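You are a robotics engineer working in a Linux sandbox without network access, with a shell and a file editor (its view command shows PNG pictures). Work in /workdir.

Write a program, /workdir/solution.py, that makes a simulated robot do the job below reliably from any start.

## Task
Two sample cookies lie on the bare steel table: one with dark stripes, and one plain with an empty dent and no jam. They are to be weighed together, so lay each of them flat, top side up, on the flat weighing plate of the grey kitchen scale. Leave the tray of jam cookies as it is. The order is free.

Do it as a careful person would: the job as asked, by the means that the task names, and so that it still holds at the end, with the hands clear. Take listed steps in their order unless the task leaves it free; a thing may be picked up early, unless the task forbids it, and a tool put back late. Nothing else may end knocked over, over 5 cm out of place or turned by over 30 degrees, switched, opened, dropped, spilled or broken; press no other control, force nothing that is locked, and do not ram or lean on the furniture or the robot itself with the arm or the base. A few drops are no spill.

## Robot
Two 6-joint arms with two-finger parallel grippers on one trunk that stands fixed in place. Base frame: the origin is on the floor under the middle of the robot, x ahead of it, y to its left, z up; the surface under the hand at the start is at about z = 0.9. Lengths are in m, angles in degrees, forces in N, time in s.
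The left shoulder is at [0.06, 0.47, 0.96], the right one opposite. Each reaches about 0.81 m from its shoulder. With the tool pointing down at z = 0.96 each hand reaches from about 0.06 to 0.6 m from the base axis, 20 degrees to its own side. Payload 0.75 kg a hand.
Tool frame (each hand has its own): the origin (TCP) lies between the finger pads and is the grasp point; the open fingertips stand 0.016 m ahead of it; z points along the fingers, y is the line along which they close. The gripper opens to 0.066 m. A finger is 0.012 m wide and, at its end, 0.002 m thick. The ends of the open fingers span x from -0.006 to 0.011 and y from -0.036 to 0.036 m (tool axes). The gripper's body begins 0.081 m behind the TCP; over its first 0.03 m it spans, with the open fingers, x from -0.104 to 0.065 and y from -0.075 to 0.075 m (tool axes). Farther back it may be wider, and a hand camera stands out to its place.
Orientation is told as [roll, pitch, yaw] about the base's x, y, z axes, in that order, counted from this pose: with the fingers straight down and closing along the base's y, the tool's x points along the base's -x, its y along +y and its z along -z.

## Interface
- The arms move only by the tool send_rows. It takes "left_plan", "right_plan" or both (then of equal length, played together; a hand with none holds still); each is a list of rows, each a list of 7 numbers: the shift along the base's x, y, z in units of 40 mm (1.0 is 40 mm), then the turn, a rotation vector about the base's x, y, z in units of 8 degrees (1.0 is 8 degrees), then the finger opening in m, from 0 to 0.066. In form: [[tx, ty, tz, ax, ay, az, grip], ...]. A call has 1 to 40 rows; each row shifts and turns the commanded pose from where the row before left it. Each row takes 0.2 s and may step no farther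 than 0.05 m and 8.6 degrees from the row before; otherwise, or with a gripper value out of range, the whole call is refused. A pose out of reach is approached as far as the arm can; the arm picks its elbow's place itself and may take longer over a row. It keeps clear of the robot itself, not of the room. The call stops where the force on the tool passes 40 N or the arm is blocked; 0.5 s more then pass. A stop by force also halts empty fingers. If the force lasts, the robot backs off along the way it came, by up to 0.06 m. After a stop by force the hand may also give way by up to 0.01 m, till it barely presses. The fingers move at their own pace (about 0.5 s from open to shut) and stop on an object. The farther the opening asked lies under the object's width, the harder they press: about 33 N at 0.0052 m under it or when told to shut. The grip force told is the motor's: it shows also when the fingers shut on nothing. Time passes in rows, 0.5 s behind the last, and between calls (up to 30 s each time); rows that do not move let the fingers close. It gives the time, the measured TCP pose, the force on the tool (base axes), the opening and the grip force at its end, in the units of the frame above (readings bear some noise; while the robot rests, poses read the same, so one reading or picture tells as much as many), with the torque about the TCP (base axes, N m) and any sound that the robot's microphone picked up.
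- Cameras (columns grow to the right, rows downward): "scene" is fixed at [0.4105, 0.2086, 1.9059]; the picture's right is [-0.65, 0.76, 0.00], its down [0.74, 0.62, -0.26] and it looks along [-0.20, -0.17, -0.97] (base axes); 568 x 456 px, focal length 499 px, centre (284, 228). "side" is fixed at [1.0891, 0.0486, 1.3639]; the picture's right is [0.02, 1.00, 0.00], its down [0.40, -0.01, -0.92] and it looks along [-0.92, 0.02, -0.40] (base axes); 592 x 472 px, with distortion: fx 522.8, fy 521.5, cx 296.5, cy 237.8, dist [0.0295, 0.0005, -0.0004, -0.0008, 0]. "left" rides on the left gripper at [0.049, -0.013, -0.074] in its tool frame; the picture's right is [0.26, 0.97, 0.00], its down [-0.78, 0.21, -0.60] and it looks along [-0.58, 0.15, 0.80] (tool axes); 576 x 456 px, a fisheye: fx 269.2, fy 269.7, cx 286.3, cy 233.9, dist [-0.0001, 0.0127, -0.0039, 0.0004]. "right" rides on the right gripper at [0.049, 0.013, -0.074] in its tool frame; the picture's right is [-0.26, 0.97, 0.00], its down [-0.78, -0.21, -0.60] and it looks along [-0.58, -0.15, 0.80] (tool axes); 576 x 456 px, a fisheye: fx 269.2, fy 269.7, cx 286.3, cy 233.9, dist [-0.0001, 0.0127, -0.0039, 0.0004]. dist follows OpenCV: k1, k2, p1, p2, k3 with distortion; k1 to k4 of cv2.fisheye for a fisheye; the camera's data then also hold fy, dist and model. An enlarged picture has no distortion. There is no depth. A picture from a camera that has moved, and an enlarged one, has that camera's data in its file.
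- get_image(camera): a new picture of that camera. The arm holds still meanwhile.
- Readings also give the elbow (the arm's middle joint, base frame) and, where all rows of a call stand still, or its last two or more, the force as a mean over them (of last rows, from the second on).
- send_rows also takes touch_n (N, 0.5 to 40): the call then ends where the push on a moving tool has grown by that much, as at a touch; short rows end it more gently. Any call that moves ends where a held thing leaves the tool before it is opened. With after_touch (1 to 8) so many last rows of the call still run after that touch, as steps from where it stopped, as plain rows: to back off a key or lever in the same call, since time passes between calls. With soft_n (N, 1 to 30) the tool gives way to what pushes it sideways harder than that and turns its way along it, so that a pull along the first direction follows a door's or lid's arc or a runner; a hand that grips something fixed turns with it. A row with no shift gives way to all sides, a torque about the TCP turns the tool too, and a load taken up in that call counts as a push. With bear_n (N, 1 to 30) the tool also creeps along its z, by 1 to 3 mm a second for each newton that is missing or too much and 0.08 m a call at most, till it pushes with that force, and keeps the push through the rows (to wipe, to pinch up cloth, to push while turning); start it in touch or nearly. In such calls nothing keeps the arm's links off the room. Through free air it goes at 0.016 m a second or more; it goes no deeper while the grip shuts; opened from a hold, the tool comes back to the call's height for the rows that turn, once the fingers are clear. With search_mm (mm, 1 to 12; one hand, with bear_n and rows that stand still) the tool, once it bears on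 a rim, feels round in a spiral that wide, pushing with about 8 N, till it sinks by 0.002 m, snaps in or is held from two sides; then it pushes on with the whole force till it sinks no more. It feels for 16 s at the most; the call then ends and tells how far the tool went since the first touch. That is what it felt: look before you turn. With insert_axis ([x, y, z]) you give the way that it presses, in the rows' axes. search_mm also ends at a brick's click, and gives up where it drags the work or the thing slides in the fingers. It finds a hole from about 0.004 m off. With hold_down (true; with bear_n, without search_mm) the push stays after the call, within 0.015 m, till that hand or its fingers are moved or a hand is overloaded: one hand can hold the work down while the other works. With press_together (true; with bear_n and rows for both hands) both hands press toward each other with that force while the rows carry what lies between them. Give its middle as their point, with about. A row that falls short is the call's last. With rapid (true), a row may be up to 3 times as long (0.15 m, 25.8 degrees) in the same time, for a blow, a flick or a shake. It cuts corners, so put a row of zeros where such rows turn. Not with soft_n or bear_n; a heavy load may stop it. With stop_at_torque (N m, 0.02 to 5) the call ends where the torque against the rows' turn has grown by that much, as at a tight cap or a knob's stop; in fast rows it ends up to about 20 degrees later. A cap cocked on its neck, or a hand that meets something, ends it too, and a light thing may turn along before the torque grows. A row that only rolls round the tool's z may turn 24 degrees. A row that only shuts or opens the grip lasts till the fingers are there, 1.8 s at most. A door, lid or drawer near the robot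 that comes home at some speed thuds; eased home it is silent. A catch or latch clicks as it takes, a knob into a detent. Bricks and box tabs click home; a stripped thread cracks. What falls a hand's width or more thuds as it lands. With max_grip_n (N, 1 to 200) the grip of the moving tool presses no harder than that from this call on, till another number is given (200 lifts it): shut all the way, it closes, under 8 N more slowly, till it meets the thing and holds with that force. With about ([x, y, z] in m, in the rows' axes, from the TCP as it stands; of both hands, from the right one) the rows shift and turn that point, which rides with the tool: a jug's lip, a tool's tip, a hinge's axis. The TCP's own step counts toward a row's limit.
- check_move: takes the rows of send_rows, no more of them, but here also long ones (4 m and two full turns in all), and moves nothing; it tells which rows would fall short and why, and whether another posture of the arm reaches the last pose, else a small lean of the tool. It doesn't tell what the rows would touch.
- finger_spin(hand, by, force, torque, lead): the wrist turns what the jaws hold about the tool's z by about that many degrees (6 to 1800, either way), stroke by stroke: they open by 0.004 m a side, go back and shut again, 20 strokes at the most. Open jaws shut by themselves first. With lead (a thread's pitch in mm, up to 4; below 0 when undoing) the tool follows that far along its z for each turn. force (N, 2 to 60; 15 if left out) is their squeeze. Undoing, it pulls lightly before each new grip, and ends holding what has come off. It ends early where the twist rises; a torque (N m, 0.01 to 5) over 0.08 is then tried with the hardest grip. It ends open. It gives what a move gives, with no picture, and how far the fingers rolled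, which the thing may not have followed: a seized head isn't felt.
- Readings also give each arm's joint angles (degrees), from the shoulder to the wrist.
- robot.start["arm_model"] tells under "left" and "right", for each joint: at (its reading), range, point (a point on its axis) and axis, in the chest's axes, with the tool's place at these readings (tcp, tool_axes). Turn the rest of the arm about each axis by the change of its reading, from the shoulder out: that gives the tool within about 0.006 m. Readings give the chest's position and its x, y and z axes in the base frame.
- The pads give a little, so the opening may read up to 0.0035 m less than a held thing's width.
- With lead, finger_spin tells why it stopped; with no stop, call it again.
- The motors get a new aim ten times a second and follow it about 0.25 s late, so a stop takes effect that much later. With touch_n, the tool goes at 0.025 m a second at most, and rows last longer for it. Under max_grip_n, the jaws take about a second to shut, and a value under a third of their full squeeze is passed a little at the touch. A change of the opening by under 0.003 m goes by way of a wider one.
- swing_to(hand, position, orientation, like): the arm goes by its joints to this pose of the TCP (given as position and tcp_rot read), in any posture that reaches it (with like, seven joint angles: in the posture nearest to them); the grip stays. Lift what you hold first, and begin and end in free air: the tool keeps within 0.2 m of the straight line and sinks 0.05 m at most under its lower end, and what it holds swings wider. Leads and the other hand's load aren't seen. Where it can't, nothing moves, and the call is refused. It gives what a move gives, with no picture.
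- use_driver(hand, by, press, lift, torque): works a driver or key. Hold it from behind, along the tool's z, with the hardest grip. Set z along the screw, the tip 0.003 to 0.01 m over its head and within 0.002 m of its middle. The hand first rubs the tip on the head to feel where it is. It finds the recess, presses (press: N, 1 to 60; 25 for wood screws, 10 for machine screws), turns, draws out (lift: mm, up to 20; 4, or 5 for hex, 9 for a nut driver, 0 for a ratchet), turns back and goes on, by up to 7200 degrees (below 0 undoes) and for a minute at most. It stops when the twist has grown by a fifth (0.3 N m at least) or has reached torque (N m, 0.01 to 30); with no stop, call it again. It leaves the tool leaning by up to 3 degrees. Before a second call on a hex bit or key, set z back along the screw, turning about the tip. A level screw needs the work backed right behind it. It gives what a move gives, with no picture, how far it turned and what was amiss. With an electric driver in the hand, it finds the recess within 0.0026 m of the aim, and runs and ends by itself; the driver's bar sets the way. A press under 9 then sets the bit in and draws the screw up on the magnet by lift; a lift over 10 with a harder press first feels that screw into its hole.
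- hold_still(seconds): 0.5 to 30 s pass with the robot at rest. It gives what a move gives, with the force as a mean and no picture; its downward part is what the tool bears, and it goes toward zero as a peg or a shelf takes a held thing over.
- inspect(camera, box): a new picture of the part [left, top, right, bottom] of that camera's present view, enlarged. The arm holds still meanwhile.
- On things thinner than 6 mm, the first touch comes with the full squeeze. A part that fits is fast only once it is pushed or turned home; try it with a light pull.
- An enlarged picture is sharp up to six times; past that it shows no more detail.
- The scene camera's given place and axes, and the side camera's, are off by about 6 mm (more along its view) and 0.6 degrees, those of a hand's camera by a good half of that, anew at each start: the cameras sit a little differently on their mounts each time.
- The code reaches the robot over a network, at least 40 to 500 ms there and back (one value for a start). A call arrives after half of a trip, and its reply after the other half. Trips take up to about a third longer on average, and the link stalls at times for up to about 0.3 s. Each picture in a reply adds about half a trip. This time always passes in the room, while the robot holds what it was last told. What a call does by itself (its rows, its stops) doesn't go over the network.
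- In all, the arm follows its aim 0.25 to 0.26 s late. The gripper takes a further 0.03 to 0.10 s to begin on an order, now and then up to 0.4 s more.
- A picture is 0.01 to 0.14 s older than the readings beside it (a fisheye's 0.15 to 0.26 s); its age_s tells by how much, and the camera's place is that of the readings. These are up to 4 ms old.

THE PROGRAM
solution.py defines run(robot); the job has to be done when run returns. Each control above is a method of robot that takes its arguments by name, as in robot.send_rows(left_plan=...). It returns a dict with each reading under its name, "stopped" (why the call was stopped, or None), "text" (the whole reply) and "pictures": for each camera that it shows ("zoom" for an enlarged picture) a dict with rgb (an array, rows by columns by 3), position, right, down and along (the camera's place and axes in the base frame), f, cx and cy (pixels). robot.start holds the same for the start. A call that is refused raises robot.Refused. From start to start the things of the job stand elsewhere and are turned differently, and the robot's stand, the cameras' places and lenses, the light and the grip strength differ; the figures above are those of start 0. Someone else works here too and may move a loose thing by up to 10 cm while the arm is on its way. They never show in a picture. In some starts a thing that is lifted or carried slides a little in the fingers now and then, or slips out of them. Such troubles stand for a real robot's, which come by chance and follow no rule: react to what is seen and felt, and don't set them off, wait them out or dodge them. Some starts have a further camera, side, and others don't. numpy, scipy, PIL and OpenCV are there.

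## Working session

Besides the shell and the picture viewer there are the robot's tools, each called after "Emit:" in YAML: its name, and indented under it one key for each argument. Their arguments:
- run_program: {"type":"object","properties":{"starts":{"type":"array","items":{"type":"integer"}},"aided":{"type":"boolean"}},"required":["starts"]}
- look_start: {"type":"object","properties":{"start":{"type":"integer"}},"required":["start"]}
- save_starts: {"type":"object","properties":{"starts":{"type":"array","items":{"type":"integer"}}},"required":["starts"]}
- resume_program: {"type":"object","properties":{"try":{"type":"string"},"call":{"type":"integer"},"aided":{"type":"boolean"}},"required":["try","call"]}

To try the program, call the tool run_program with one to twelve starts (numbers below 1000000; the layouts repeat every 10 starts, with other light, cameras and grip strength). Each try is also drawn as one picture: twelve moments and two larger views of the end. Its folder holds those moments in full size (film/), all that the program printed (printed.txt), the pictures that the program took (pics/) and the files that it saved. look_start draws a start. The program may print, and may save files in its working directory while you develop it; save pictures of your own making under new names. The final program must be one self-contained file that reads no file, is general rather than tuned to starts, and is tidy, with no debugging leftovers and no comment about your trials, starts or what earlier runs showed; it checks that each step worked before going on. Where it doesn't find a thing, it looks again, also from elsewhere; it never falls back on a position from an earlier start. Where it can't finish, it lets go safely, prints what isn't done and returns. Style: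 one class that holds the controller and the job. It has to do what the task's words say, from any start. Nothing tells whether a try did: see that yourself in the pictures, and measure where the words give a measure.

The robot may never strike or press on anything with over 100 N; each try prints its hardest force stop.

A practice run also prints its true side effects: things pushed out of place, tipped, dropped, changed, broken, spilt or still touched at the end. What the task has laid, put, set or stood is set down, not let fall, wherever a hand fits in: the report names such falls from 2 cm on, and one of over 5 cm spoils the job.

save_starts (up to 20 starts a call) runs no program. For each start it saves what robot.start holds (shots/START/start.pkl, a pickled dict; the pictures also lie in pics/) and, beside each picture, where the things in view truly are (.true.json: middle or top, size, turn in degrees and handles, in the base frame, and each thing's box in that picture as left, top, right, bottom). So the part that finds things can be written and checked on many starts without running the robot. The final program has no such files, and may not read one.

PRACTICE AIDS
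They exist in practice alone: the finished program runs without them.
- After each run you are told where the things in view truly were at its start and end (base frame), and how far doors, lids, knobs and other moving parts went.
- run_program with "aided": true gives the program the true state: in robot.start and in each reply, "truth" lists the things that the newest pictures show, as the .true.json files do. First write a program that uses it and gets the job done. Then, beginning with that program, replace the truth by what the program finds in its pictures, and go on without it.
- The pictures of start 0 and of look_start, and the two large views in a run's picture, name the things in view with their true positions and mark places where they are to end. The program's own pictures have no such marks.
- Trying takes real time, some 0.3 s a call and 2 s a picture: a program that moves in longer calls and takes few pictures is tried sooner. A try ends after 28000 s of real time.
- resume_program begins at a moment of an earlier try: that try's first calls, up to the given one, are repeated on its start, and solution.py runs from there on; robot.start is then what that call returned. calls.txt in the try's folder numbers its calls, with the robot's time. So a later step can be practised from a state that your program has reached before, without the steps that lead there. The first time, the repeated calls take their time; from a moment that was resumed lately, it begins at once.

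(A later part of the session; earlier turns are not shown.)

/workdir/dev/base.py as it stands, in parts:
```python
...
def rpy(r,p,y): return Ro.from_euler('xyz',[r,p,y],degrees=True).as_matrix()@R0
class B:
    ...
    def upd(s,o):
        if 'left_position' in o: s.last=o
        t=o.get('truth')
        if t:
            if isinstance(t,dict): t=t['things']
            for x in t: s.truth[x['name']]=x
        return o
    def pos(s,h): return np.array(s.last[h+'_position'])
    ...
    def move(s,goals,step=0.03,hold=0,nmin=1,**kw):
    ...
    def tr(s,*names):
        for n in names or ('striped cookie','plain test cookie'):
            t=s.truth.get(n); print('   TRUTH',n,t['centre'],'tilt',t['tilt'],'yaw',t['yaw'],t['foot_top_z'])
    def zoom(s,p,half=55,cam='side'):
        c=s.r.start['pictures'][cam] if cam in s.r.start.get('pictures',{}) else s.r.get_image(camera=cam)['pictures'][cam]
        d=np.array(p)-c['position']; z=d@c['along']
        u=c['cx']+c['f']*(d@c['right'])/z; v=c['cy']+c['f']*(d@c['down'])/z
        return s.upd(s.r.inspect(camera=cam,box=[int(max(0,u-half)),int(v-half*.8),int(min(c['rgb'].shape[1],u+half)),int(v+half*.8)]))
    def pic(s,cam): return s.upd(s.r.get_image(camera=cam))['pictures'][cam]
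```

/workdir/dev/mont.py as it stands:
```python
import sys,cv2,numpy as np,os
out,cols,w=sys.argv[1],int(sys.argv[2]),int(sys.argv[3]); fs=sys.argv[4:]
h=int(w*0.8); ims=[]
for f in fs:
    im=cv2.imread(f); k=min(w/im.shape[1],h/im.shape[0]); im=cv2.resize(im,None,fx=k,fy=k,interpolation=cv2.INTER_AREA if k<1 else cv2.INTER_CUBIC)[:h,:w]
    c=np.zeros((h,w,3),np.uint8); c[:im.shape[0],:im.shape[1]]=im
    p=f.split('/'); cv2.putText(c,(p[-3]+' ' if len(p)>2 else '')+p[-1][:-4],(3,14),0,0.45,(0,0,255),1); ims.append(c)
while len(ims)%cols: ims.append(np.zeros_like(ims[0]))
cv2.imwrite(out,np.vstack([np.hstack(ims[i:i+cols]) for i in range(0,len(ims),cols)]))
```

View /workdir/dev/a.png

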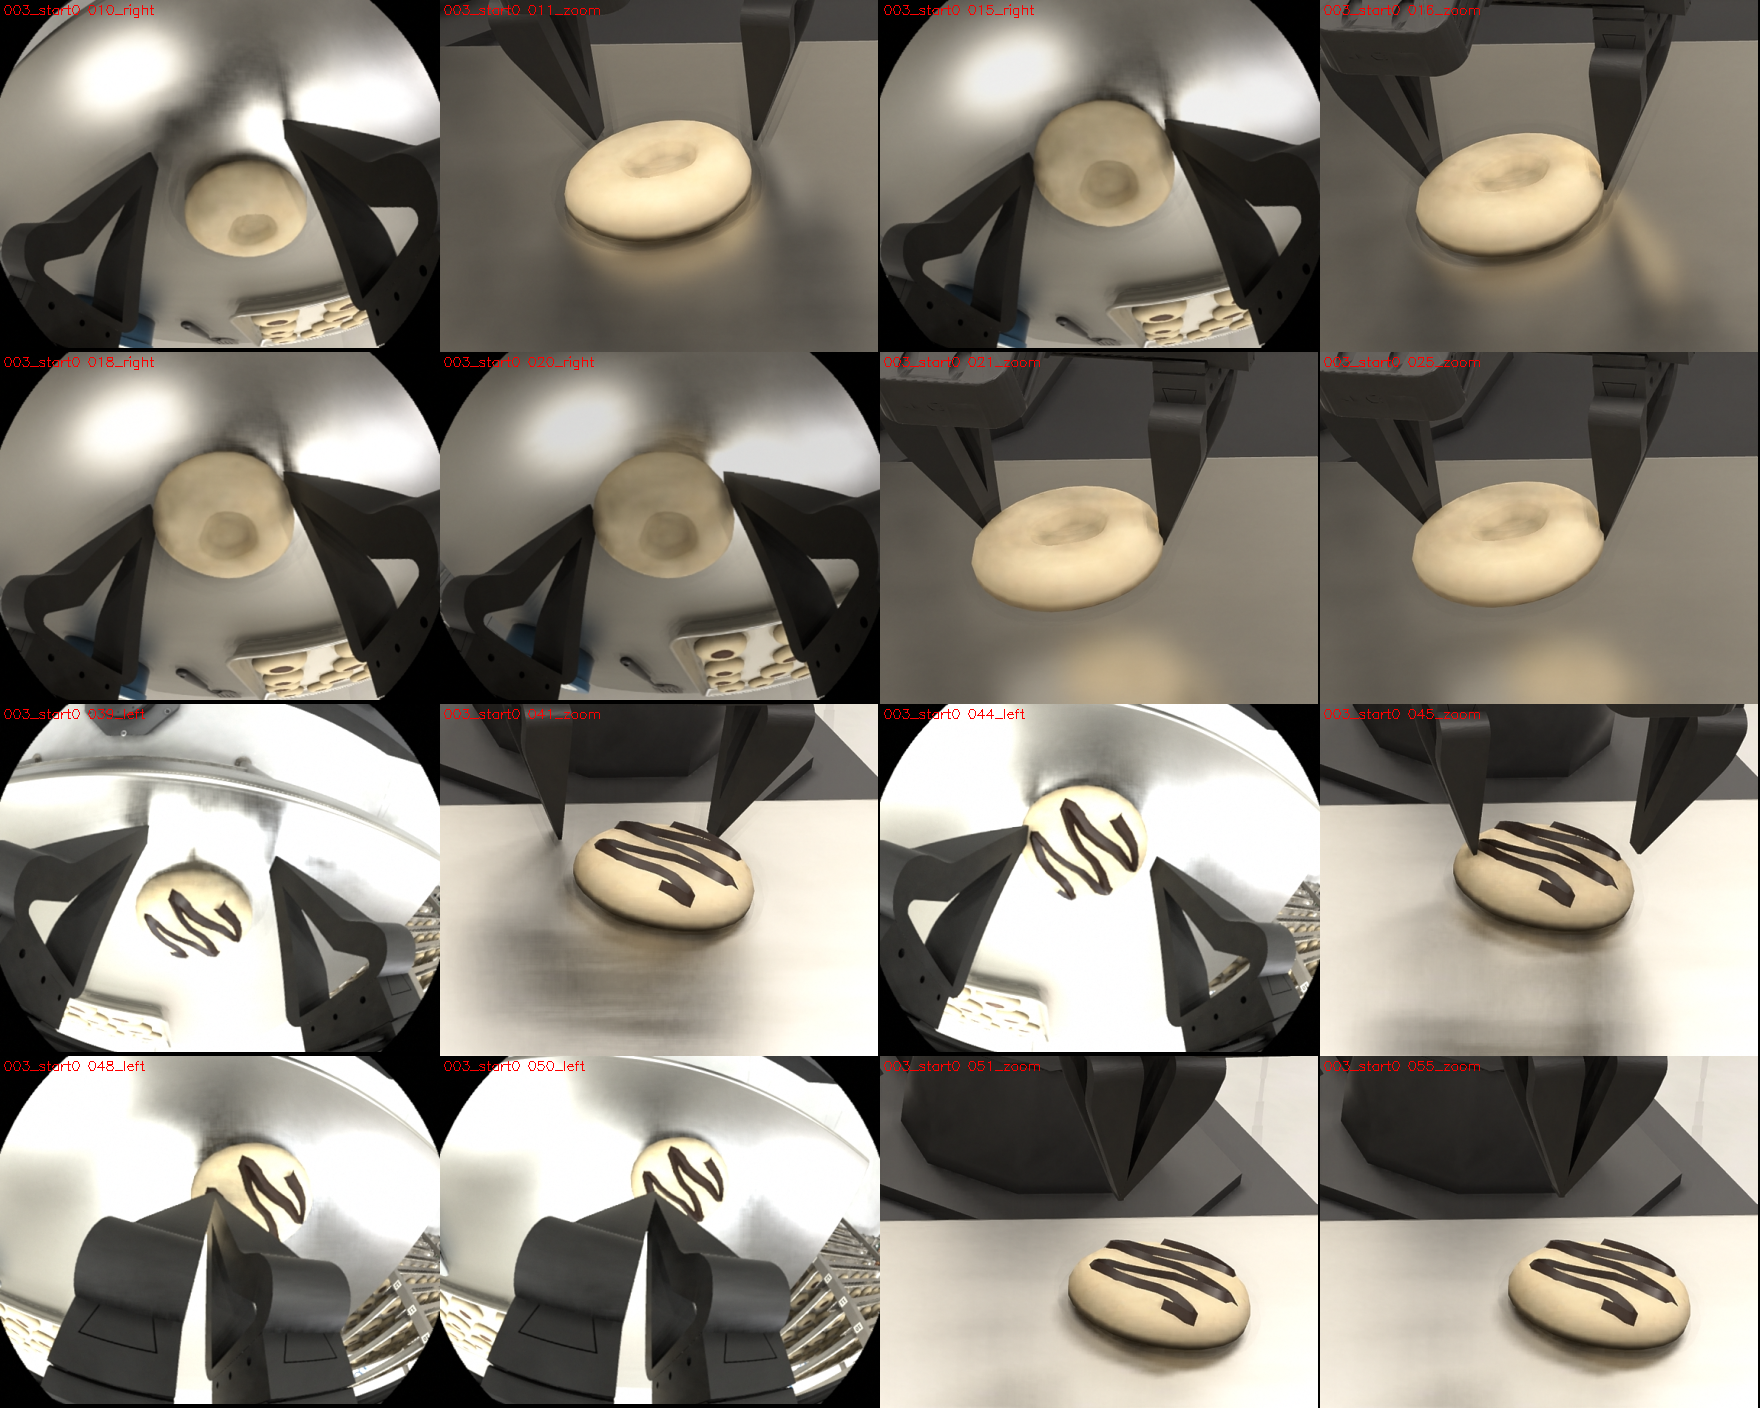

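```bash
cd /workdir; sed -n 18,28p runs/003_start0/calls.txt; cat dev/base.py > solution.py; cat >> solution.py <<'E'
def run(robot):
    b=B(robot); h='right'
    print(robot.start['text'])
    for g,gn in ((0.066,None),(0.066,None),(0.066,1),(0.066,1),(0.066,200),(0.066,200),(0.0,3),(0.066,None),(0.066,200),(0.0,20),(0.066,200),(0.066,200),(0.062,200),(0.066,200),(0.066,200)):
        kw={} if gn is None else dict(max_grip_n=gn)
        print(g,gn)
        o=b.move({h:(None,None,g)},hold=3,**kw)
    print(o['text'])
    b.pic(h); b.tr('plain test cookie')
    b.move({h:(b.cmd[h][0]+[0,0,0.04],None,None)},step=0.01)
    b.pic(h); b.tr('plain test cookie')
E
```

```text
18 16.1 s get_image
19 16.2 s inspect
20 21.8 s hold_still
21 22.5 s send_rows
22 22.6 s inspect
23 25.7 s send_rows
24 26.9 s send_rows
25 29.0 s send_rows
26 31.4 s send_rows
27 32.9 s send_rows
28 33.9 s send_rows
```

Emit:
resume_program:
  try: "003_start0"
  call: 23
  aided: true

```text
start 0: the program ran to its end; ended at 48 s after 18 calls; force stops 0; side effects: none; picture: runs/004_start0/film.png
truly, at the start (base frame, m): striped cookie middle [0.332, 0.397, 0.91], turned -45.0 degrees; kitchen scale pan top [0.408, 0.05, 0.918], turned -90.0 degrees; plain test cookie middle [0.379, -0.228, 0.91], turned 142.0 degrees; kitchen scale tare button middle [0.304, -0.005, 0.919], slid to -0.0 (shut 0.0, open 0.002); kitchen scale middle [0.39, 0.05, 0.909], turned -90.0 degrees; jam cookie middle [0.598, -0.109, 0.913], turned -45.0 degrees; jam cookie middle [0.608, 0.209, 0.913], turned 128.0 degrees; jam cookie middle [0.604, 0.098, 0.913], turned -115.0 degrees; jam cookie middle [0.608, -0.009, 0.913], turned -63.0 degrees; jam cookie middle [0.61, 0.295, 0.912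], turned 18.0 degrees; jam cookie middle [0.61, -0.217, 0.913], turned 56.0 degrees; jam cookie middle [0.706, 0.203, 0.913], turned 180.0 degrees
truly, at the end (base frame, m): striped cookie middle [0.332, 0.397, 0.91], turned -45.0 degrees; kitchen scale pan top [0.408, 0.05, 0.918], turned -90.0 degrees; plain test cookie middle [0.393, -0.237, 0.91], turned 134.0 degrees; jam cookie middle [0.61, -0.217, 0.913], turned 56.0 degrees; kitchen scale tare button middle [0.304, -0.005, 0.919], slid to -0.0 (shut 0.0, open 0.002); jam cookie middle [0.598, -0.109, 0.913], turned -45.0 degrees; kitchen scale middle [0.39, 0.05, 0.909], turned -90.0 degrees; jam cookie middle [0.608, -0.009, 0.913], turned -63.0 degrees; jam cookie middle [0.717, -0.213, 0.913], turned -165.0 degrees; jam cookie middle [0.706, -0.09, 0.913], turned 58.0 degrees; jam cookie middle [0.608, 0.209, 0.913], turned 128.0 degrees; jam cookie middle [0.604, 0.098, 0.913], turned -115.0 degrees; jam cookie middle [0.61, 0.295, 0.912], turned 18.0 degrees; jam cookie middle [0.714, -0.007, 0.913], turned 158.0 degrees; cookie tin middle [0.66, -0.55, 0.935], turned -90.0 degrees; cookie tin lid middle [0.66, -0.55, 0.965], turned -90.0 degrees
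truly, parts that move: kitchen scale tare button slides from 0 (shut) to 2 (open) mm: -0 at the start, -0 to -0 on the way, -0 at the end
ght cmd [ 0.378  -0.2295  0.9209] pos [0.3775, -0.2291, 0.9198] [1.1, -0.5, -0.2] F [0.2, 0.2, 7.7] w 0.0638 7.3 None []
0.0 3
t=35.2 right cmd [ 0.378  -0.2295  0.9209] pos [0.3774, -0.2292, 0.9194] [1.0, -0.4, -0.2] F [-6.8, -1.8, 4.7] w 0.0639 3.6 None []
0.066 None
t=36.6 right cmd [ 0.378  -0.2295  0.9209] pos [0.3778, -0.2292, 0.9181] [1.1, -0.5, -0.1] F [1.9, 2.9, 9.5] w 0.0658 0.2 None []
0.066 200
t=37.9 right cmd [ 0.378  -0.2295  0.9209] pos [0.3778, -0.2292, 0.9181] [1.2, -0.5, -0.1] F [2.3, 3.3, 10.5] w 0.0658 0.1 None []
0.0 20
t=39.5 right cmd [ 0.378  -0.2295  0.9209] pos [0.3777, -0.229, 0.9181] [1.2, -0.5, -0.1] F [-2.4, -0.7, 4.2] w 0.0635 19.4 None []
0.066 200
t=40.8 right cmd [ 0.378  -0.2295  0.9209] pos [0.378, -0.23, 0.9184] [1.1, -0.4, -0.1] F [-3.8, -3.1, 5.1] w 0.0657 0.2 None []
0.066 200
t=42.2 right cmd [ 0.378  -0.2295  0.9209] pos [0.378, -0.23, 0.9184] [1.1, -0.3, -0.1] F [-4.7, -4.1, 5.5] w 0.0657 0.0 None []
0.062 200
t=43.7 right cmd [ 0.378  -0.2295  0.9209] pos [0.378, -0.2296, 0.9184] [1.0, -0.5, 0.0] F [-6.8, -5.5, 3.0] w 0.0635 12.0 None []
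0.066 200
t=45.1 right cmd [ 0.378  -0.2295  0.9209] pos [0.3781, -0.2304, 0.9185] [0.9, -0.4, -0.1] F [3.0, 1.9, 10.8] w 0.0655 0.0 None []
0.066 200
t=46.4 right cmd [ 0.378  -0.2295  0.9209] pos [0.3781, -0.2305, 0.9185] [0.9, -0.4, -0.1] F [2.9, 1.3, 9.9] w 0.0655 0.0 None []
time: 46.4
left_position: [0.3044, 0.1816, 1.1177]
left_tcp_rot: [0.6, 0.4, -0.1]
left_ft_force: [-0.1, 0.6, -1.1]
left_mean force: [-0.36, 0.38, -0.23]
left_ft_torque: [-0.02, 0.01, 0.0]
left_width: 0.0662
left_gripper_force: 0.1
left_joint angles: [49.7, 5.4, 0.0, 72.1, 0.0, 103.1, 49.6]
left_elbow: [0.1199, 0.4021, 1.2535]
right_position: [0.3781, -0.2305, 0.9185]
right_tcp_rot: [0.9, -0.4, -0.1]
right_ft_force: [2.9, 1.3, 9.9]
right_mean force: [3.67, 1.51, 10.66]
right_ft_torque: [0.02, 0.36, 0.12]
right_width: 0.0655
right_gripper_force: 0.0
right_joint angles: [36.7, 12.1, 0.0, 102.0, 0.6, 65.0, 36.5]
right_elbow: [0.1576, -0.3963, 1.242]
right joints allow a turn about the tool's z of: [130.0, -210.0]
chest position: [-0.0001, -0.0001, 0.9601]
chest axes: [[1.0, 0.0, 0.0002], [0.0, 1.0, 0.0], [-0.0002, 0.0, 1.0]]
   TRUTH plain test cookie [0.393, -0.236, 0.91] tilt 0 yaw 133.0 [0.9, 0.92]
t=48.0 right cmd [ 0.378  -0.2295  0.9609] pos [0.3758, -0.2318, 0.9397] [-0.4, 1.4, -0.1] F [1.6, 1.0, -8.3] w 0.0658 0.1 None []
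   TRUTH plain test cookie [0.393, -0.237, 0.91] tilt 0 yaw 134.0 [0.9, 0.92]
```

```bash
cd /workdir; sed -n 20,40p runs/004_start0/printed.txt
```

```text
chest axes: [[1.0, 0.0, 0.0001], [0.0, 1.0, -0.0001], [-0.0001, 0.0001, 1.0]]
0.066 None
t=27.1 right cmd [ 0.378  -0.2295  0.9209] pos [0.3779, -0.2294, 0.9207] [1.1, -0.6, -0.2] F [1.8, 1.3, 10.9] w 0.0646 9.8 None []
0.066 None
t=28.4 right cmd [ 0.378  -0.2295  0.9209] pos [0.3779, -0.2294, 0.9205] [1.1, -0.6, -0.2] F [0.6, 1.2, 10.5] w 0.0642 9.1 None []
0.066 1
t=29.8 right cmd [ 0.378  -0.2295  0.9209] pos [0.378, -0.2293, 0.9201] [1.1, -0.5, -0.2] F [0.5, 0.7, 9.3] w 0.0643 8.8 None []
0.066 1
t=31.2 right cmd [ 0.378  -0.2295  0.9209] pos [0.3779, -0.2293, 0.9199] [1.1, -0.5, -0.2] F [-0.3, 0.5, 9.4] w 0.0642 8.4 None []
0.066 200
t=32.5 right cmd [ 0.378  -0.2295  0.9209] pos [0.3778, -0.2293, 0.9197] [1.1, -0.5, -0.2] F [-0.3, 0.3, 8.9] w 0.0639 7.3 None []
0.066 200
t=33.9 right cmd [ 0.378  -0.2295  0.9209] pos [0.3775, -0.2291, 0.9198] [1.1, -0.5, -0.2] F [0.2, 0.2, 7.7] w 0.0638 7.3 None []
0.0 3
t=35.2 right cmd [ 0.378  -0.2295  0.9209] pos [0.3774, -0.2292, 0.9194] [1.0, -0.4, -0.2] F [-6.8, -1.8, 4.7] w 0.0639 3.6 None []
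0.066 None
t=36.6 right cmd [ 0.378  -0.2295  0.9209] pos [0.3778, -0.2292, 0.9181] [1.1, -0.5, -0.1] F [1.9, 2.9, 9.5] w 0.0658 0.2 None []
0.066 200
t=37.9 right cmd [ 0.378  -0.2295  0.9209] pos [0.3778, -0.2292, 0.9181] [1.2, -0.5, -0.1] F [2.3, 3.3, 10.5] w 0.0658 0.1 None []
0.0 20
t=39.5 right cmd [ 0.378  -0.2295  0.9209] pos [0.3777, -0.229, 0.9181] [1.2, -0.5, -0.1] F [-2.4, -0.7, 4.2] w 0.0635 19.4 None []
```

Emit:
save_starts:
  starts: [20,21,22,23,24,25,26,27,28,29,30,31,32,33,34,35,36,37,38,39]

```text
shots/20: start.pkl, pics/000_scene.true.json, pics/000_right.true.json, pics/000_left.true.json, pics/000_side.true.json
shots/21: start.pkl, pics/000_scene.true.json, pics/000_right.true.json, pics/000_left.true.json, pics/000_side.true.json
shots/22: start.pkl, pics/000_scene.true.json, pics/000_right.true.json, pics/000_left.true.json, pics/000_side.true.json
shots/23: start.pkl, pics/000_scene.true.json, pics/000_right.true.json, pics/000_left.true.json, pics/000_side.true.json
shots/24: start.pkl, pics/000_scene.true.json, pics/000_right.true.json, pics/000_left.true.json, pics/000_side.true.json
shots/25: start.pkl, pics/000_scene.true.json, pics/000_right.true.json, pics/000_left.true.json, pics/000_side.true.json
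shots/26: start.pkl, pics/000_scene.true.json, pics/000_right.true.json, pics/000_left.true.json, pics/000_side.true.json
shots/27: start.pkl, pics/000_scene.true.json, pics/000_right.true.json, pics/000_left.true.json, pics/000_side.true.json
shots/28: start.pkl, pics/000_scene.true.json, pics/000_right.true.json, pics/000_left.true.json, pics/000_side.true.json
shots/29: start.pkl, pics/000_scene.true.json, pics/000_right.true.json, pics/000_left.true.json, pics/000_side.true.json
shots/30: start.pkl, pics/000_scene.true.json, pics/000_right.true.json, pics/000_left.true.json, pics/000_side.true.json
shots/31: start.pkl, pics/000_scene.true.json, pics/000_right.true.json, pics/000_left.true.json, pics/000_side.true.json
shots/32: start.pkl, pics/000_scene.true.json, pics/000_right.true.json, pics/000_left.true.json, pics/000_side.true.json
shots/33: start.pkl, pics/000_scene.true.json, pics/000_right.true.json, pics/000_left.true.json, pics/000_side.true.json
shots/34: start.pkl, pics/000_scene.true.json, pics/000_right.true.json, pics/000_left.true.json, pics/000_side.true.json
shots/35: start.pkl, pics/000_scene.true.json, pics/000_right.true.json, pics/000_left.true.json, pics/000_side.true.json
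shots/36: start.pkl, pics/000_scene.true.json, pics/000_right.true.json, pics/000_left.true.json, pics/000_side.true.json
shots/37: start.pkl, pics/000_scene.true.json, pics/000_right.true.json, pics/000_left.true.json, pics/000_side.true.json
shots/38: start.pkl, pics/000_scene.true.json, pics/000_right.true.json, pics/000_left.true.json, pics/000_side.true.json
shots/39: start.pkl, pics/000_scene.true.json, pics/000_right.true.json, pics/000_left.true.json, pics/000_side.true.json
```

Emit:
save_starts:
  starts: [40,41,42,43,44,45,46,47,48,49,50,51,52,53,54,55,56,57,58,59]

```text
shots/40: start.pkl, pics/000_scene.true.json, pics/000_right.true.json, pics/000_left.true.json, pics/000_side.true.json
shots/41: start.pkl, pics/000_scene.true.json, pics/000_right.true.json, pics/000_left.true.json, pics/000_side.true.json
shots/42: start.pkl, pics/000_scene.true.json, pics/000_right.true.json, pics/000_left.true.json, pics/000_side.true.json
shots/43: start.pkl, pics/000_scene.true.json, pics/000_right.true.json, pics/000_left.true.json, pics/000_side.true.json
shots/44: start.pkl, pics/000_scene.true.json, pics/000_right.true.json, pics/000_left.true.json, pics/000_side.true.json
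shots/45: start.pkl, pics/000_scene.true.json, pics/000_right.true.json, pics/000_left.true.json, pics/000_side.true.json
shots/46: start.pkl, pics/000_scene.true.json, pics/000_right.true.json, pics/000_left.true.json, pics/000_side.true.json
shots/47: start.pkl, pics/000_scene.true.json, pics/000_right.true.json, pics/000_left.true.json, pics/000_side.true.json
shots/48: start.pkl, pics/000_scene.true.json, pics/000_right.true.json, pics/000_left.true.json, pics/000_side.true.json
shots/49: start.pkl, pics/000_scene.true.json, pics/000_right.true.json, pics/000_left.true.json, pics/000_side.true.json
shots/50: start.pkl, pics/000_scene.true.json, pics/000_right.true.json, pics/000_left.true.json, pics/000_side.true.json
shots/51: start.pkl, pics/000_scene.true.json, pics/000_right.true.json, pics/000_left.true.json, pics/000_side.true.json
shots/52: start.pkl, pics/000_scene.true.json, pics/000_right.true.json, pics/000_left.true.json, pics/000_side.true.json
shots/53: start.pkl, pics/000_scene.true.json, pics/000_right.true.json, pics/000_left.true.json, pics/000_side.true.json
shots/54: start.pkl, pics/000_scene.true.json, pics/000_right.true.json, pics/000_left.true.json, pics/000_side.true.json
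shots/55: start.pkl, pics/000_scene.true.json, pics/000_right.true.json, pics/000_left.true.json, pics/000_side.true.json
shots/56: start.pkl, pics/000_scene.true.json, pics/000_right.true.json, pics/000_left.true.json, pics/000_side.true.json
shots/57: start.pkl, pics/000_scene.true.json, pics/000_right.true.json, pics/000_left.true.json, pics/000_side.true.json
shots/58: start.pkl, pics/000_scene.true.json, pics/000_right.true.json, pics/000_left.true.json, pics/000_side.true.json
shots/59: start.pkl, pics/000_scene.true.json, pics/000_right.true.json, pics/000_left.true.json, pics/000_side.true.json
```

```bash
cd /workdir; cat > dev/expo.py <<'E'
import pickle,numpy as np,cv2,glob
L=[];S=[]
for s in range(60):
    d=pickle.load(open(f'shots/{s}/start.pkl','rb'))
    if 'side' not in d['pictures']: print('no side',s)
    if max(np.abs(d['left_tcp_rot']+d['right_tcp_rot']))>3 or abs(d['left_position'][1])>.25 or abs(d['right_position'][1])>.25: print(s,d['left_position'],d['left_tcp_rot'],d['right_position'],d['right_tcp_rot'])
    for c in('left','right'):
        im=d['pictures'][c]['rgb']; L.append(((im.min(2)>235).mean(),s,c,d['pictures'][c]['f'],im.shape))
    im=d['pictures']['scene']['rgb']; S.append((im.mean(),s,im.shape))
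L.sort(); S.sort()
print([(round(a[0],2).item(),a[1],a[2][0]) for a in L[-25:]], min(a[3] for a in L),max(a[3] for a in L),set(a[4] for a in L),set(a[2] for a in S))
import os
os.system('python3 dev/mont.py dev/a.png 4 440 '+' '.join([f'shots/{a[1]}/pics/000_{a[2]}.png' for a in L[-7:]+L[:1]]+[f'shots/{a[1]}/pics/000_scene.png' for a in S[-3:]+S[:1]]))
E
python3 dev/expo.py
```

```text
9 [0.3457, 0.6955, 1.0578] [-1.3, 1.7, 0.1] [0.3566, -0.2189, 1.0716] [-0.4, 0.4, 0.0]
19 [0.3459, 0.6954, 1.0578] [-1.3, 1.8, 0.1] [0.2662, -0.1149, 1.0715] [-0.6, 0.3, 0.1]
21 [0.3359, 0.7083, 1.0604] [-1.5, 1.7, 0.0] [0.2665, -0.1134, 1.071] [-0.5, 0.4, 0.1]
29 [0.346, 0.6954, 1.0584] [-1.3, 1.7, 0.1] [0.3046, -0.1807, 1.1322] [-0.5, 0.3, 0.0]
31 [0.336, 0.7083, 1.0596] [-1.5, 1.7, 0.0] [0.3098, -0.1711, 1.1002] [-0.3, 0.4, 0.1]
39 [0.3458, 0.6954, 1.0581] [-1.3, 1.8, 0.0] [0.2651, -0.1183, 1.0713] [-0.6, 0.3, 0.1]
51 [0.336, 0.7083, 1.0596] [-1.5, 1.7, 0.0] [0.3124, -0.1666, 1.0715] [-0.4, 0.4, 0.1]
54 [0.3139, 0.732, 1.0572] [-1.4, 1.5, 0.0] [0.28, -0.0743, 1.07] [-0.5, 0.4, 0.1]
59 [0.3458, 0.6955, 1.0583] [-1.3, 1.7, 0.1] [0.3039, -0.1822, 1.1199] [-0.4, 0.3, 0.0]
[(0.08, 56, 'r'), (0.08, 6, 'r'), (0.09, 7, 'r'), (0.09, 1, 'r'), (0.09, 40, 'l'), (0.09, 49, 'r'), (0.09, 47, 'l'), (0.09, 5, 'l'), (0.09, 2, 'r'), (0.09, 48, 'l'), (0.1, 38, 'l'), (0.11, 55, 'l'), (0.11, 20, 'r'), (0.11, 23, 'l'), (0.11, 6, 'l'), (0.11, 26, 'l'), (0.12, 37, 'l'), (0.12, 25, 'l'), (0.13, 36, 'l'), (0.13, 43, 'l'), (0.14, 3, 'l'), (0.15, 58, 'l'), (0.21, 53, 'l'), (0.25, 14, 'r'), (0.51, 0, 'l')] 269.2 269.2 {(456, 576, 3)} {(456, 568, 3)}
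```

View /workdir/dev/a.png

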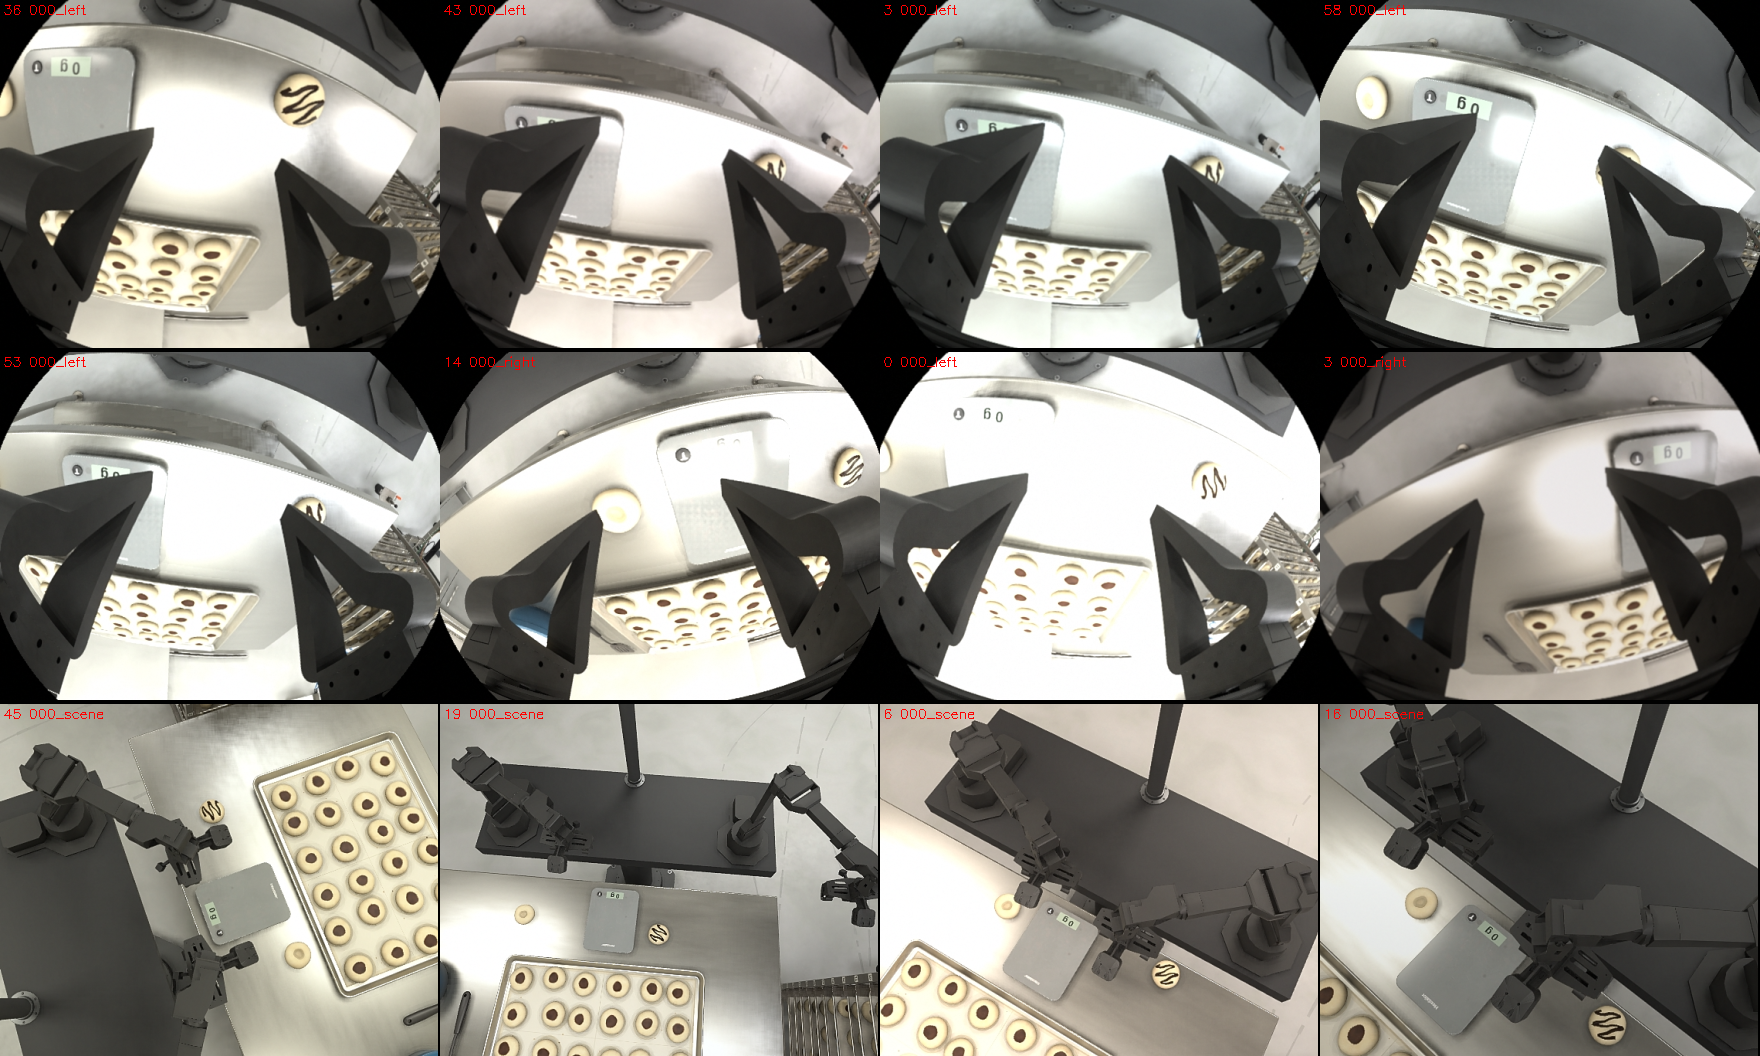

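```bash
cd /workdir; cat dev/base.py > solution.py; cat >> solution.py <<'E'
def run(robot):
    b=B(robot); log=[]
    def rec(tag,o): log.append(dict(tag=tag,pic=list(o['pictures'].values())[0],truth=o.get('truth'),read={k:v for k,v in b.last.items() if k not in('pictures','truth','text')}))
    def shot(tag,cam): rec(tag,b.upd(robot.get_image(camera=cam)))
    sh={'left':np.array([0.06,0.47]),'right':np.array([0.06,-0.47])}
    park={'left':([0.13,0.22,1.06],rpy(0,0,-70),0.064),'right':([0.13,-0.22,1.06],rpy(0,0,70),0.064)}
    if b.pos('left')[1]>0.5: b.move({'left':([0.31,0.35,1.06],rpy(0,0,-20),0.064)})
    b.move(park)
    shot('scene','scene')
    f=robot.start['pictures']['scene']['f']/(robot.start['pictures']['scene']['position'][2]-0.9)
    rec('zscale',b.zoom(b.truth['kitchen scale']['centre'],0.19*f,'scene'))
    pan=np.array(b.truth['kitchen scale pan']['top'])
    for h,n,slot in (('right','plain test cookie',[0.027,-0.03]),('left','striped cookie',[-0.027,0.03])):
        c=np.array(b.truth[n]['centre'])[:2]
        d=c-sh[h]; d/=np.linalg.norm(d); yaw=np.degrees(np.arctan2(d[1],d[0]))
        p=c-0.045*d
        b.move({h:([*p,1.0],rpy(0,0,yaw),0.064)})
        b.move({h:([*p,0.955],None,None)},step=0.02)
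        shot('hover_'+h,h); b.tr(n)
        b.move({h:([*p,0.92],None,None)},step=0.015)
        z=0.92
        for i in range(10):
            z0=b.pos(h)[2]; z-=0.003
            b.move({h:([*p,z],None,None)})
            if z0-b.pos(h)[2]<0.0012: break
        shot('touch_'+h,h); b.tr(n)
        b.move({h:([*p,1.0],None,None)},step=0.02)
        c=pan[:2]+slot
        d=c-sh[h]; d/=np.linalg.norm(d); yaw=np.degrees(np.arctan2(d[1],d[0]))
        p=c-0.014*d
        b.move({h:([*p,0.98],rpy(0,0,yaw),None)})
        b.move({h:([*p,0.945],None,None)},step=0.01)
        shot('place_'+h,h)
        b.move({h:([*p,1.03],None,None)})
        b.move({h:park[h]})
    pickle.dump(log,open('log.pkl','wb'))
E
```

```text
(no output)
```

Emit:
run_program:
  starts: [0,1,2,3,14,5,6,7,8,9]
  aided: true

```text
start 0: the program ran to its end; ended at 39 s after 35 calls; force stops 0; side effects: none; picture: runs/007_start0/film.png
truly, at the start (base frame, m): striped cookie middle [0.332, 0.397, 0.91], turned -45.0 degrees; kitchen scale pan top [0.408, 0.05, 0.918], turned -90.0 degrees; plain test cookie middle [0.379, -0.228, 0.91], turned 142.0 degrees; kitchen scale tare button middle [0.304, -0.005, 0.919], slid to -0.0 (shut 0.0, open 0.002); kitchen scale middle [0.39, 0.05, 0.909], turned -90.0 degrees; jam cookie middle [0.598, -0.109, 0.913], turned -45.0 degrees; jam cookie middle [0.608, 0.209, 0.913], turned 128.0 degrees; jam cookie middle [0.604, 0.098, 0.913], turned -115.0 degrees; jam cookie middle [0.608, -0.009, 0.913], turned -63.0 degrees; jam cookie middle [0.61, 0.295, 0.912], turned 18.0 degrees; jam cookie middle [0.61, -0.217, 0.913], turned 56.0 degrees; jam cookie middle [0.706, 0.203, 0.913], turned 180.0 degrees
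truly, at the end (base frame, m): striped cookie middle [0.332, 0.397, 0.91], turned -45.0 degrees; kitchen scale pan top [0.408, 0.05, 0.918], turned -90.0 degrees; plain test cookie middle [0.379, -0.228, 0.91], turned 142.0 degrees; kitchen scale tare button middle [0.304, -0.005, 0.919], slid to -0.0 (shut 0.0, open 0.002); kitchen scale middle [0.39, 0.05, 0.909], turned -90.0 degrees
truly, parts that move: kitchen scale tare button slides from 0 (shut) to 2 (open) mm: -0 at the start, -0 to -0 on the way, -0 at the end
est cookie [0.379, -0.228, 0.91] tilt 0 yaw 142.0 [0.9, 0.92]
t=12.5 right cmd [ 0.3431 -0.2552  1.    ] pos [0.3406, -0.2564, 0.9923] [1.1, 1.9, 37.3] F [2.5, 0.6, -7.6] w 0.0663 0.1 None []
t=15.0 right cmd [0.4265 0.0089 0.98  ] pos [0.4129, -0.0316, 0.9861] [1.0, -0.2, 50.0] F [-6.3, -8.6, -0.4] w 0.0663 0.1 None []
t=16.4 right cmd [0.4265 0.0089 0.945 ] pos [0.4132, -0.0304, 0.9354] [1.0, 1.1, 50.3] F [19.3, 25.2, 4.6] w 0.0663 0.1 None []
t=17.5 right cmd [0.4265 0.0089 1.03  ] pos [0.4117, -0.0328, 0.9836] [0.9, 0.5, 50.5] F [-6.3, -8.7, -0.7] w 0.0663 0.0 None []
t=21.1 right cmd [ 0.13 -0.22  1.06] pos [0.1168, -0.259, 1.0192] [1.1, 0.3, 67.6] F [4.0, 10.6, 2.6] w 0.0663 0.0 None []
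t=23.4 left cmd [0.2885 0.4087 1.    ] pos [0.2844, 0.4095, 1.0058] [-0.9, -0.5, -15.3] F [-3.1, 0.5, 3.6] w 0.0662 0.1 None []
t=24.6 left cmd [0.2885 0.4087 0.955 ] pos [0.2873, 0.4102, 0.9639] [-0.8, -0.9, -15.0] F [0.0, -1.1, 7.0] w 0.0662 0.1 None []
   TRUTH striped cookie [0.332, 0.397, 0.91] tilt 0 yaw -45.0 [0.9, 0.92]
t=25.8 left cmd [0.2885 0.4087 0.92  ] pos [0.2872, 0.41, 0.9277] [-0.8, -0.9, -15.0] F [0.0, -0.2, 7.5] w 0.0662 0.2 None []
t=26.6 left cmd [0.2885 0.4087 0.917 ] pos [0.2871, 0.4102, 0.924] [-0.8, -0.9, -15.0] F [0.4, 0.0, 7.5] w 0.0662 0.1 None []
t=27.3 left cmd [0.2885 0.4087 0.914 ] pos [0.2875, 0.4103, 0.9216] [-0.8, -0.9, -15.0] F [0.3, -2.5, 8.2] w 0.0662 0.0 None []
t=28.1 left cmd [0.2885 0.4087 0.911 ] pos [0.2876, 0.41, 0.9189] [-0.8, -0.9, -15.0] F [0.7, -0.8, 7.6] w 0.0662 0.0 None []
t=28.8 left cmd [0.2885 0.4087 0.908 ] pos [0.2873, 0.4103, 0.9171] [-0.9, -0.9, -15.3] F [2.3, -1.0, 14.9] w 0.0661 0.0 None []
t=29.6 left cmd [0.2885 0.4087 0.905 ] pos [0.2878, 0.4102, 0.9169] [-0.9, -1.1, -15.8] F [1.7, 0.2, 29.9] w 0.0655 0.1 None []
   TRUTH striped cookie [0.332, 0.397, 0.91] tilt 0 yaw -45.0 [0.9, 0.92]
t=31.2 left cmd [0.2885 0.4087 1.    ] pos [0.2855, 0.411, 0.9946] [-1.0, 1.2, -15.1] F [1.7, 0.6, -9.1] w 0.066 0.0 None []
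t=34.0 left cmd [0.3721 0.0908 0.98  ] pos [0.3698, 0.0969, 0.9802] [-0.9, 0.0, -50.0] F [-13.4, 16.7, -6.3] w 0.066 0.1 None []
t=35.3 left cmd [0.3721 0.0908 0.945 ] pos [0.3721, 0.0939, 0.9497] [-0.9, -0.6, -50.1] F [3.6, -2.9, 6.4] w 0.066 0.1 None []
t=36.5 left cmd [0.3721 0.0908 1.03  ] pos [0.3705, 0.0949, 1.0241] [-0.9, 0.7, -50.4] F [-11.3, 14.8, -8.7] w 0.066 0.1 None []
t=39.1 left cmd [0.13 0.22 1.06] pos [0.1313, 0.2179, 1.0603] [-1.0, 0.3, -69.7] F [5.1, -13.1, 5.2] w 0.066 0.1 None []

start 1: the program ran to its end; ended at 42 s after 33 calls; force stops 0; side effects: none; picture: runs/007_start1/film.png
truly, at the start (base frame, m): striped cookie middle [0.424, 0.185, 0.91], turned 165.0 degrees; kitchen scale pan top [0.408, 0.0, 0.918], turned -90.0 degrees; plain test cookie middle [0.384, -0.227, 0.91], turned -58.0 degrees; kitchen scale tare button middle [0.304, -0.055, 0.919], slid to -0.0 (shut 0.0, open 0.002); kitchen scale middle [0.39, 0.0, 0.909], turned -90.0 degrees; jam cookie middle [0.598, -0.159, 0.913], turned -45.0 degrees; jam cookie middle [0.608, -0.059, 0.913], turned -63.0 degrees; jam cookie middle [0.61, -0.267, 0.913], turned 56.0 degrees; jam cookie middle [0.604, 0.048, 0.913], turned -115.0 degrees; jam cookie middle [0.608, 0.159, 0.913], turned 128.0 degrees; jam cookie middle [0.705, -0.14, 0.913], turned 58.0 degrees; jam cookie middle [0.61, 0.245, 0.912], turned 18.0 degrees; jam cookie middle [0.714, -0.057, 0.913], turned 158.0 degrees; jam cookie middle [0.717, -0.263, 0.913], turned -165.0 degrees
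truly, at the end (base frame, m): striped cookie middle [0.424, 0.185, 0.91], turned 165.0 degrees; kitchen scale pan top [0.408, 0.0, 0.918], turned -90.0 degrees; plain test cookie middle [0.384, -0.227, 0.91], turned -58.0 degrees; kitchen scale tare button middle [0.304, -0.055, 0.919], slid to -0.0 (shut 0.0, open 0.002); kitchen scale middle [0.39, 0.0, 0.909], turned -90.0 degrees
truly, parts that move: kitchen scale tare button slides from 0 (shut) to 2 (open) mm: -0 at the start, -0 to -0 on the way, -0 at the end
  0.908] pos [0.3473, -0.2539, 0.9184] [0.9, -0.4, 37.3] F [2.0, 0.8, 14.8] w 0.0659 0.0 None []
   TRUTH plain test cookie [0.384, -0.227, 0.91] tilt 0 yaw -58.0 [0.9, 0.92]
t=13.9 right cmd [ 0.348 -0.254  1.   ] pos [0.3465, -0.253, 0.9912] [1.0, 1.8, 37.1] F [0.9, 0.0, -8.3] w 0.0661 0.0 None []
t=16.2 right cmd [ 0.4259 -0.0407  0.98  ] pos [0.4246, -0.0412, 0.9804] [1.1, -0.1, 49.2] F [-11.3, -13.6, -4.5] w 0.0661 0.1 None []
t=17.7 right cmd [ 0.4259 -0.0407  0.945 ] pos [0.4249, -0.0404, 0.9379] [1.1, 0.8, 49.3] F [18.5, 20.9, 10.5] w 0.066 0.1 None []
t=19.5 right cmd [ 0.4259 -0.0407  1.03  ] pos [0.4232, -0.0409, 0.9842] [0.9, 0.1, 49.6] F [-4.6, -6.0, 0.2] w 0.0661 0.1 None []
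t=22.8 right cmd [ 0.13 -0.22  1.06] pos [0.1304, -0.2182, 1.0143] [0.9, 0.3, 69.9] F [3.8, 10.9, 1.7] w 0.0661 0.0 None []
t=25.3 left cmd [0.3886 0.2127 1.    ] pos [0.3831, 0.2159, 1.0015] [-1.0, 0.5, -38.6] F [-12.6, 9.4, -4.2] w 0.0658 0.1 None []
t=26.6 left cmd [0.3886 0.2127 0.955 ] pos [0.3852, 0.2151, 0.9626] [-1.0, -0.2, -38.3] F [1.6, -1.3, 5.9] w 0.0658 0.1 None []
   TRUTH striped cookie [0.424, 0.185, 0.91] tilt 0 yaw 165.0 [0.9, 0.92]
t=28.2 left cmd [0.3886 0.2127 0.92  ] pos [0.3858, 0.215, 0.9269] [-0.9, -0.2, -38.1] F [1.3, -1.7, 5.9] w 0.0658 0.1 None []
t=29.1 left cmd [0.3886 0.2127 0.917 ] pos [0.3866, 0.2146, 0.9234] [-0.9, -0.3, -38.1] F [1.1, -1.5, 6.5] w 0.0658 0.1 None []
t=30.0 left cmd [0.3886 0.2127 0.914 ] pos [0.3869, 0.2147, 0.92] [-0.9, -0.2, -38.1] F [2.0, -2.2, 7.3] w 0.0658 0.1 None []
t=30.9 left cmd [0.3886 0.2127 0.911 ] pos [0.3864, 0.2151, 0.9167] [-0.9, -0.2, -38.1] F [1.4, -1.6, 8.5] w 0.0658 0.0 None []
t=31.8 left cmd [0.3886 0.2127 0.908 ] pos [0.3866, 0.2151, 0.9165] [-0.9, -0.2, -37.9] F [2.4, -3.4, 14.1] w 0.0657 0.1 None []
   TRUTH striped cookie [0.424, 0.185, 0.91] tilt 0 yaw 165.0 [0.9, 0.92]
t=33.8 left cmd [0.3886 0.2127 1.    ] pos [0.3854, 0.2152, 0.9861] [-1.0, 2.3, -38.4] F [0.1, -1.3, -8.6] w 0.0658 0.0 None []
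t=35.7 left cmd [0.3727 0.0413 0.98  ] pos [0.3721, 0.0457, 0.98] [-1.0, 0.3, -53.6] F [-15.2, 20.2, -7.6] w 0.0658 0.0 None []
t=37.2 left cmd [0.3727 0.0413 0.945 ] pos [0.372, 0.0449, 0.9458] [-0.9, 0.4, -53.6] F [5.4, -6.8, 6.6] w 0.0658 0.0 None []
t=38.9 left cmd [0.3727 0.0413 1.03  ] pos [0.3719, 0.0439, 1.0302] [-0.9, 0.3, -54.0] F [-17.1, 23.1, -10.2] w 0.0658 0.0 None []
t=41.8 left cmd [0.13 0.22 1.06] pos [0.1324, 0.2181, 1.0615] [-1.0, 0.6, -69.7] F [5.7, -12.5, 3.7] w 0.0658 0.2 None []

start 2: the program ran to its end; ended at 48 s after 34 calls; force stops 0; side effects: none; picture: runs/007_start2/film.png
truly, at the start (base frame, m): striped cookie middle [0.395, 0.268, 0.91], turned 98.0 degrees; kitchen scale pan top [0.458, 0.05, 0.918], turned -90.0 degrees; plain test cookie middle [0.437, -0.243, 0.91], turned 120.0 degrees; kitchen scale tare button middle [0.354, -0.005, 0.919], slid to -0.0 (shut 0.0, open 0.002); kitchen scale middle [0.44, 0.05, 0.909], turned -90.0 degrees; jam cookie middle [0.658, 0.209, 0.913], turned 128.0 degrees; jam cookie middle [0.654, 0.098, 0.913], turned -115.0 degrees; jam cookie middle [0.66, 0.295, 0.912], turned 18.0 degrees; jam cookie middle [0.648, -0.109, 0.913], turned -45.0 degrees; jam cookie middle [0.658, -0.009, 0.913], turned -63.0 degrees; jam cookie middle [0.66, -0.217, 0.913], turned 56.0 degrees
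truly, at the end (base frame, m): striped cookie middle [0.395, 0.268, 0.91], turned 98.0 degrees; kitchen scale pan top [0.458, 0.05, 0.918], turned -90.0 degrees; plain test cookie middle [0.437, -0.243, 0.91], turned 120.0 degrees; kitchen scale tare button middle [0.354, -0.005, 0.919], slid to -0.0 (shut 0.0, open 0.002); kitchen scale middle [0.44, 0.05, 0.909], turned -90.0 degrees
truly, parts that move: kitchen scale tare button slides from 0 (shut) to 2 (open) mm: -0 at the start, -0 to -0 on the way, -0 at the end
84 -0.2662  0.905 ] pos [0.3984, -0.2683, 0.917] [0.7, -0.5, 30.8] F [2.8, 1.0, 14.7] w 0.0658 0.2 None []
   TRUTH plain test cookie [0.437, -0.243, 0.91] tilt 0 yaw 120.0 [0.9, 0.92]
t=16.9 right cmd [ 0.3984 -0.2662  1.    ] pos [0.397, -0.2684, 0.9896] [0.8, 1.9, 31.2] F [0.2, -0.2, -9.0] w 0.0659 0.1 None []
t=19.3 right cmd [0.4758 0.0094 0.98  ] pos [0.4529, -0.0736, 0.9835] [0.9, 1.3, 44.0] F [-7.0, -7.9, -0.6] w 0.0659 0.1 None []
t=20.9 right cmd [0.4758 0.0094 0.945 ] pos [0.4513, -0.0743, 0.9273] [0.9, 3.3, 44.0] F [15.5, 14.4, 0.6] w 0.0659 0.1 None []
t=22.6 right cmd [0.4758 0.0094 1.03  ] pos [0.4523, -0.0729, 0.9911] [1.0, 0.5, 44.0] F [-3.8, -5.3, -0.5] w 0.0659 0.0 None []
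t=26.4 right cmd [ 0.13 -0.22  1.06] pos [0.1074, -0.2988, 1.0277] [1.0, 0.0, 64.7] F [3.8, 9.9, 3.5] w 0.0659 0.0 None []
t=29.0 left cmd [0.3565 0.2912 1.    ] pos [0.3493, 0.2922, 1.0019] [-0.9, 0.2, -31.7] F [-11.8, 7.7, -4.9] w 0.0661 0.0 None []
t=30.4 left cmd [0.3565 0.2912 0.955 ] pos [0.3544, 0.2905, 0.9632] [-0.9, -0.7, -31.4] F [0.2, -1.9, 6.7] w 0.0661 0.1 None []
   TRUTH striped cookie [0.395, 0.268, 0.91] tilt 0 yaw 98.0 [0.9, 0.92]
t=32.3 left cmd [0.3565 0.2912 0.92  ] pos [0.3547, 0.2906, 0.927] [-0.9, -0.7, -31.4] F [2.1, -2.5, 7.2] w 0.0661 0.2 None []
t=33.4 left cmd [0.3565 0.2912 0.917 ] pos [0.3542, 0.2912, 0.9228] [-0.9, -0.8, -31.4] F [1.4, -1.7, 7.1] w 0.0661 0.0 None []
t=34.4 left cmd [0.3565 0.2912 0.914 ] pos [0.3552, 0.2912, 0.9203] [-0.9, -0.7, -31.4] F [0.5, -0.7, 6.7] w 0.0661 0.1 None []
t=35.5 left cmd [0.3565 0.2912 0.911 ] pos [0.3554, 0.2912, 0.9178] [-0.9, -0.8, -31.4] F [1.6, -1.3, 8.2] w 0.0661 0.0 None []
t=36.5 left cmd [0.3565 0.2912 0.908 ] pos [0.3557, 0.2911, 0.9177] [-1.0, -0.9, -31.7] F [0.3, -1.4, 14.5] w 0.066 0.0 None []
   TRUTH striped cookie [0.395, 0.268, 0.91] tilt 0 yaw 98.0 [0.9, 0.92]
t=38.8 left cmd [0.3565 0.2912 1.    ] pos [0.354, 0.2921, 0.9907] [-1.2, 1.7, -31.5] F [0.6, -0.2, -9.1] w 0.0661 0.1 None []
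t=41.2 left cmd [0.4214 0.0901 0.98  ] pos [0.42, 0.0957, 0.9817] [-0.8, 0.2, -46.1] F [-17.4, 18.0, -5.9] w 0.0661 0.0 None []
t=42.8 left cmd [0.4214 0.0901 0.945 ] pos [0.4218, 0.0922, 0.9473] [-0.8, 0.0, -46.3] F [4.4, -4.1, 6.5] w 0.0661 0.1 None []
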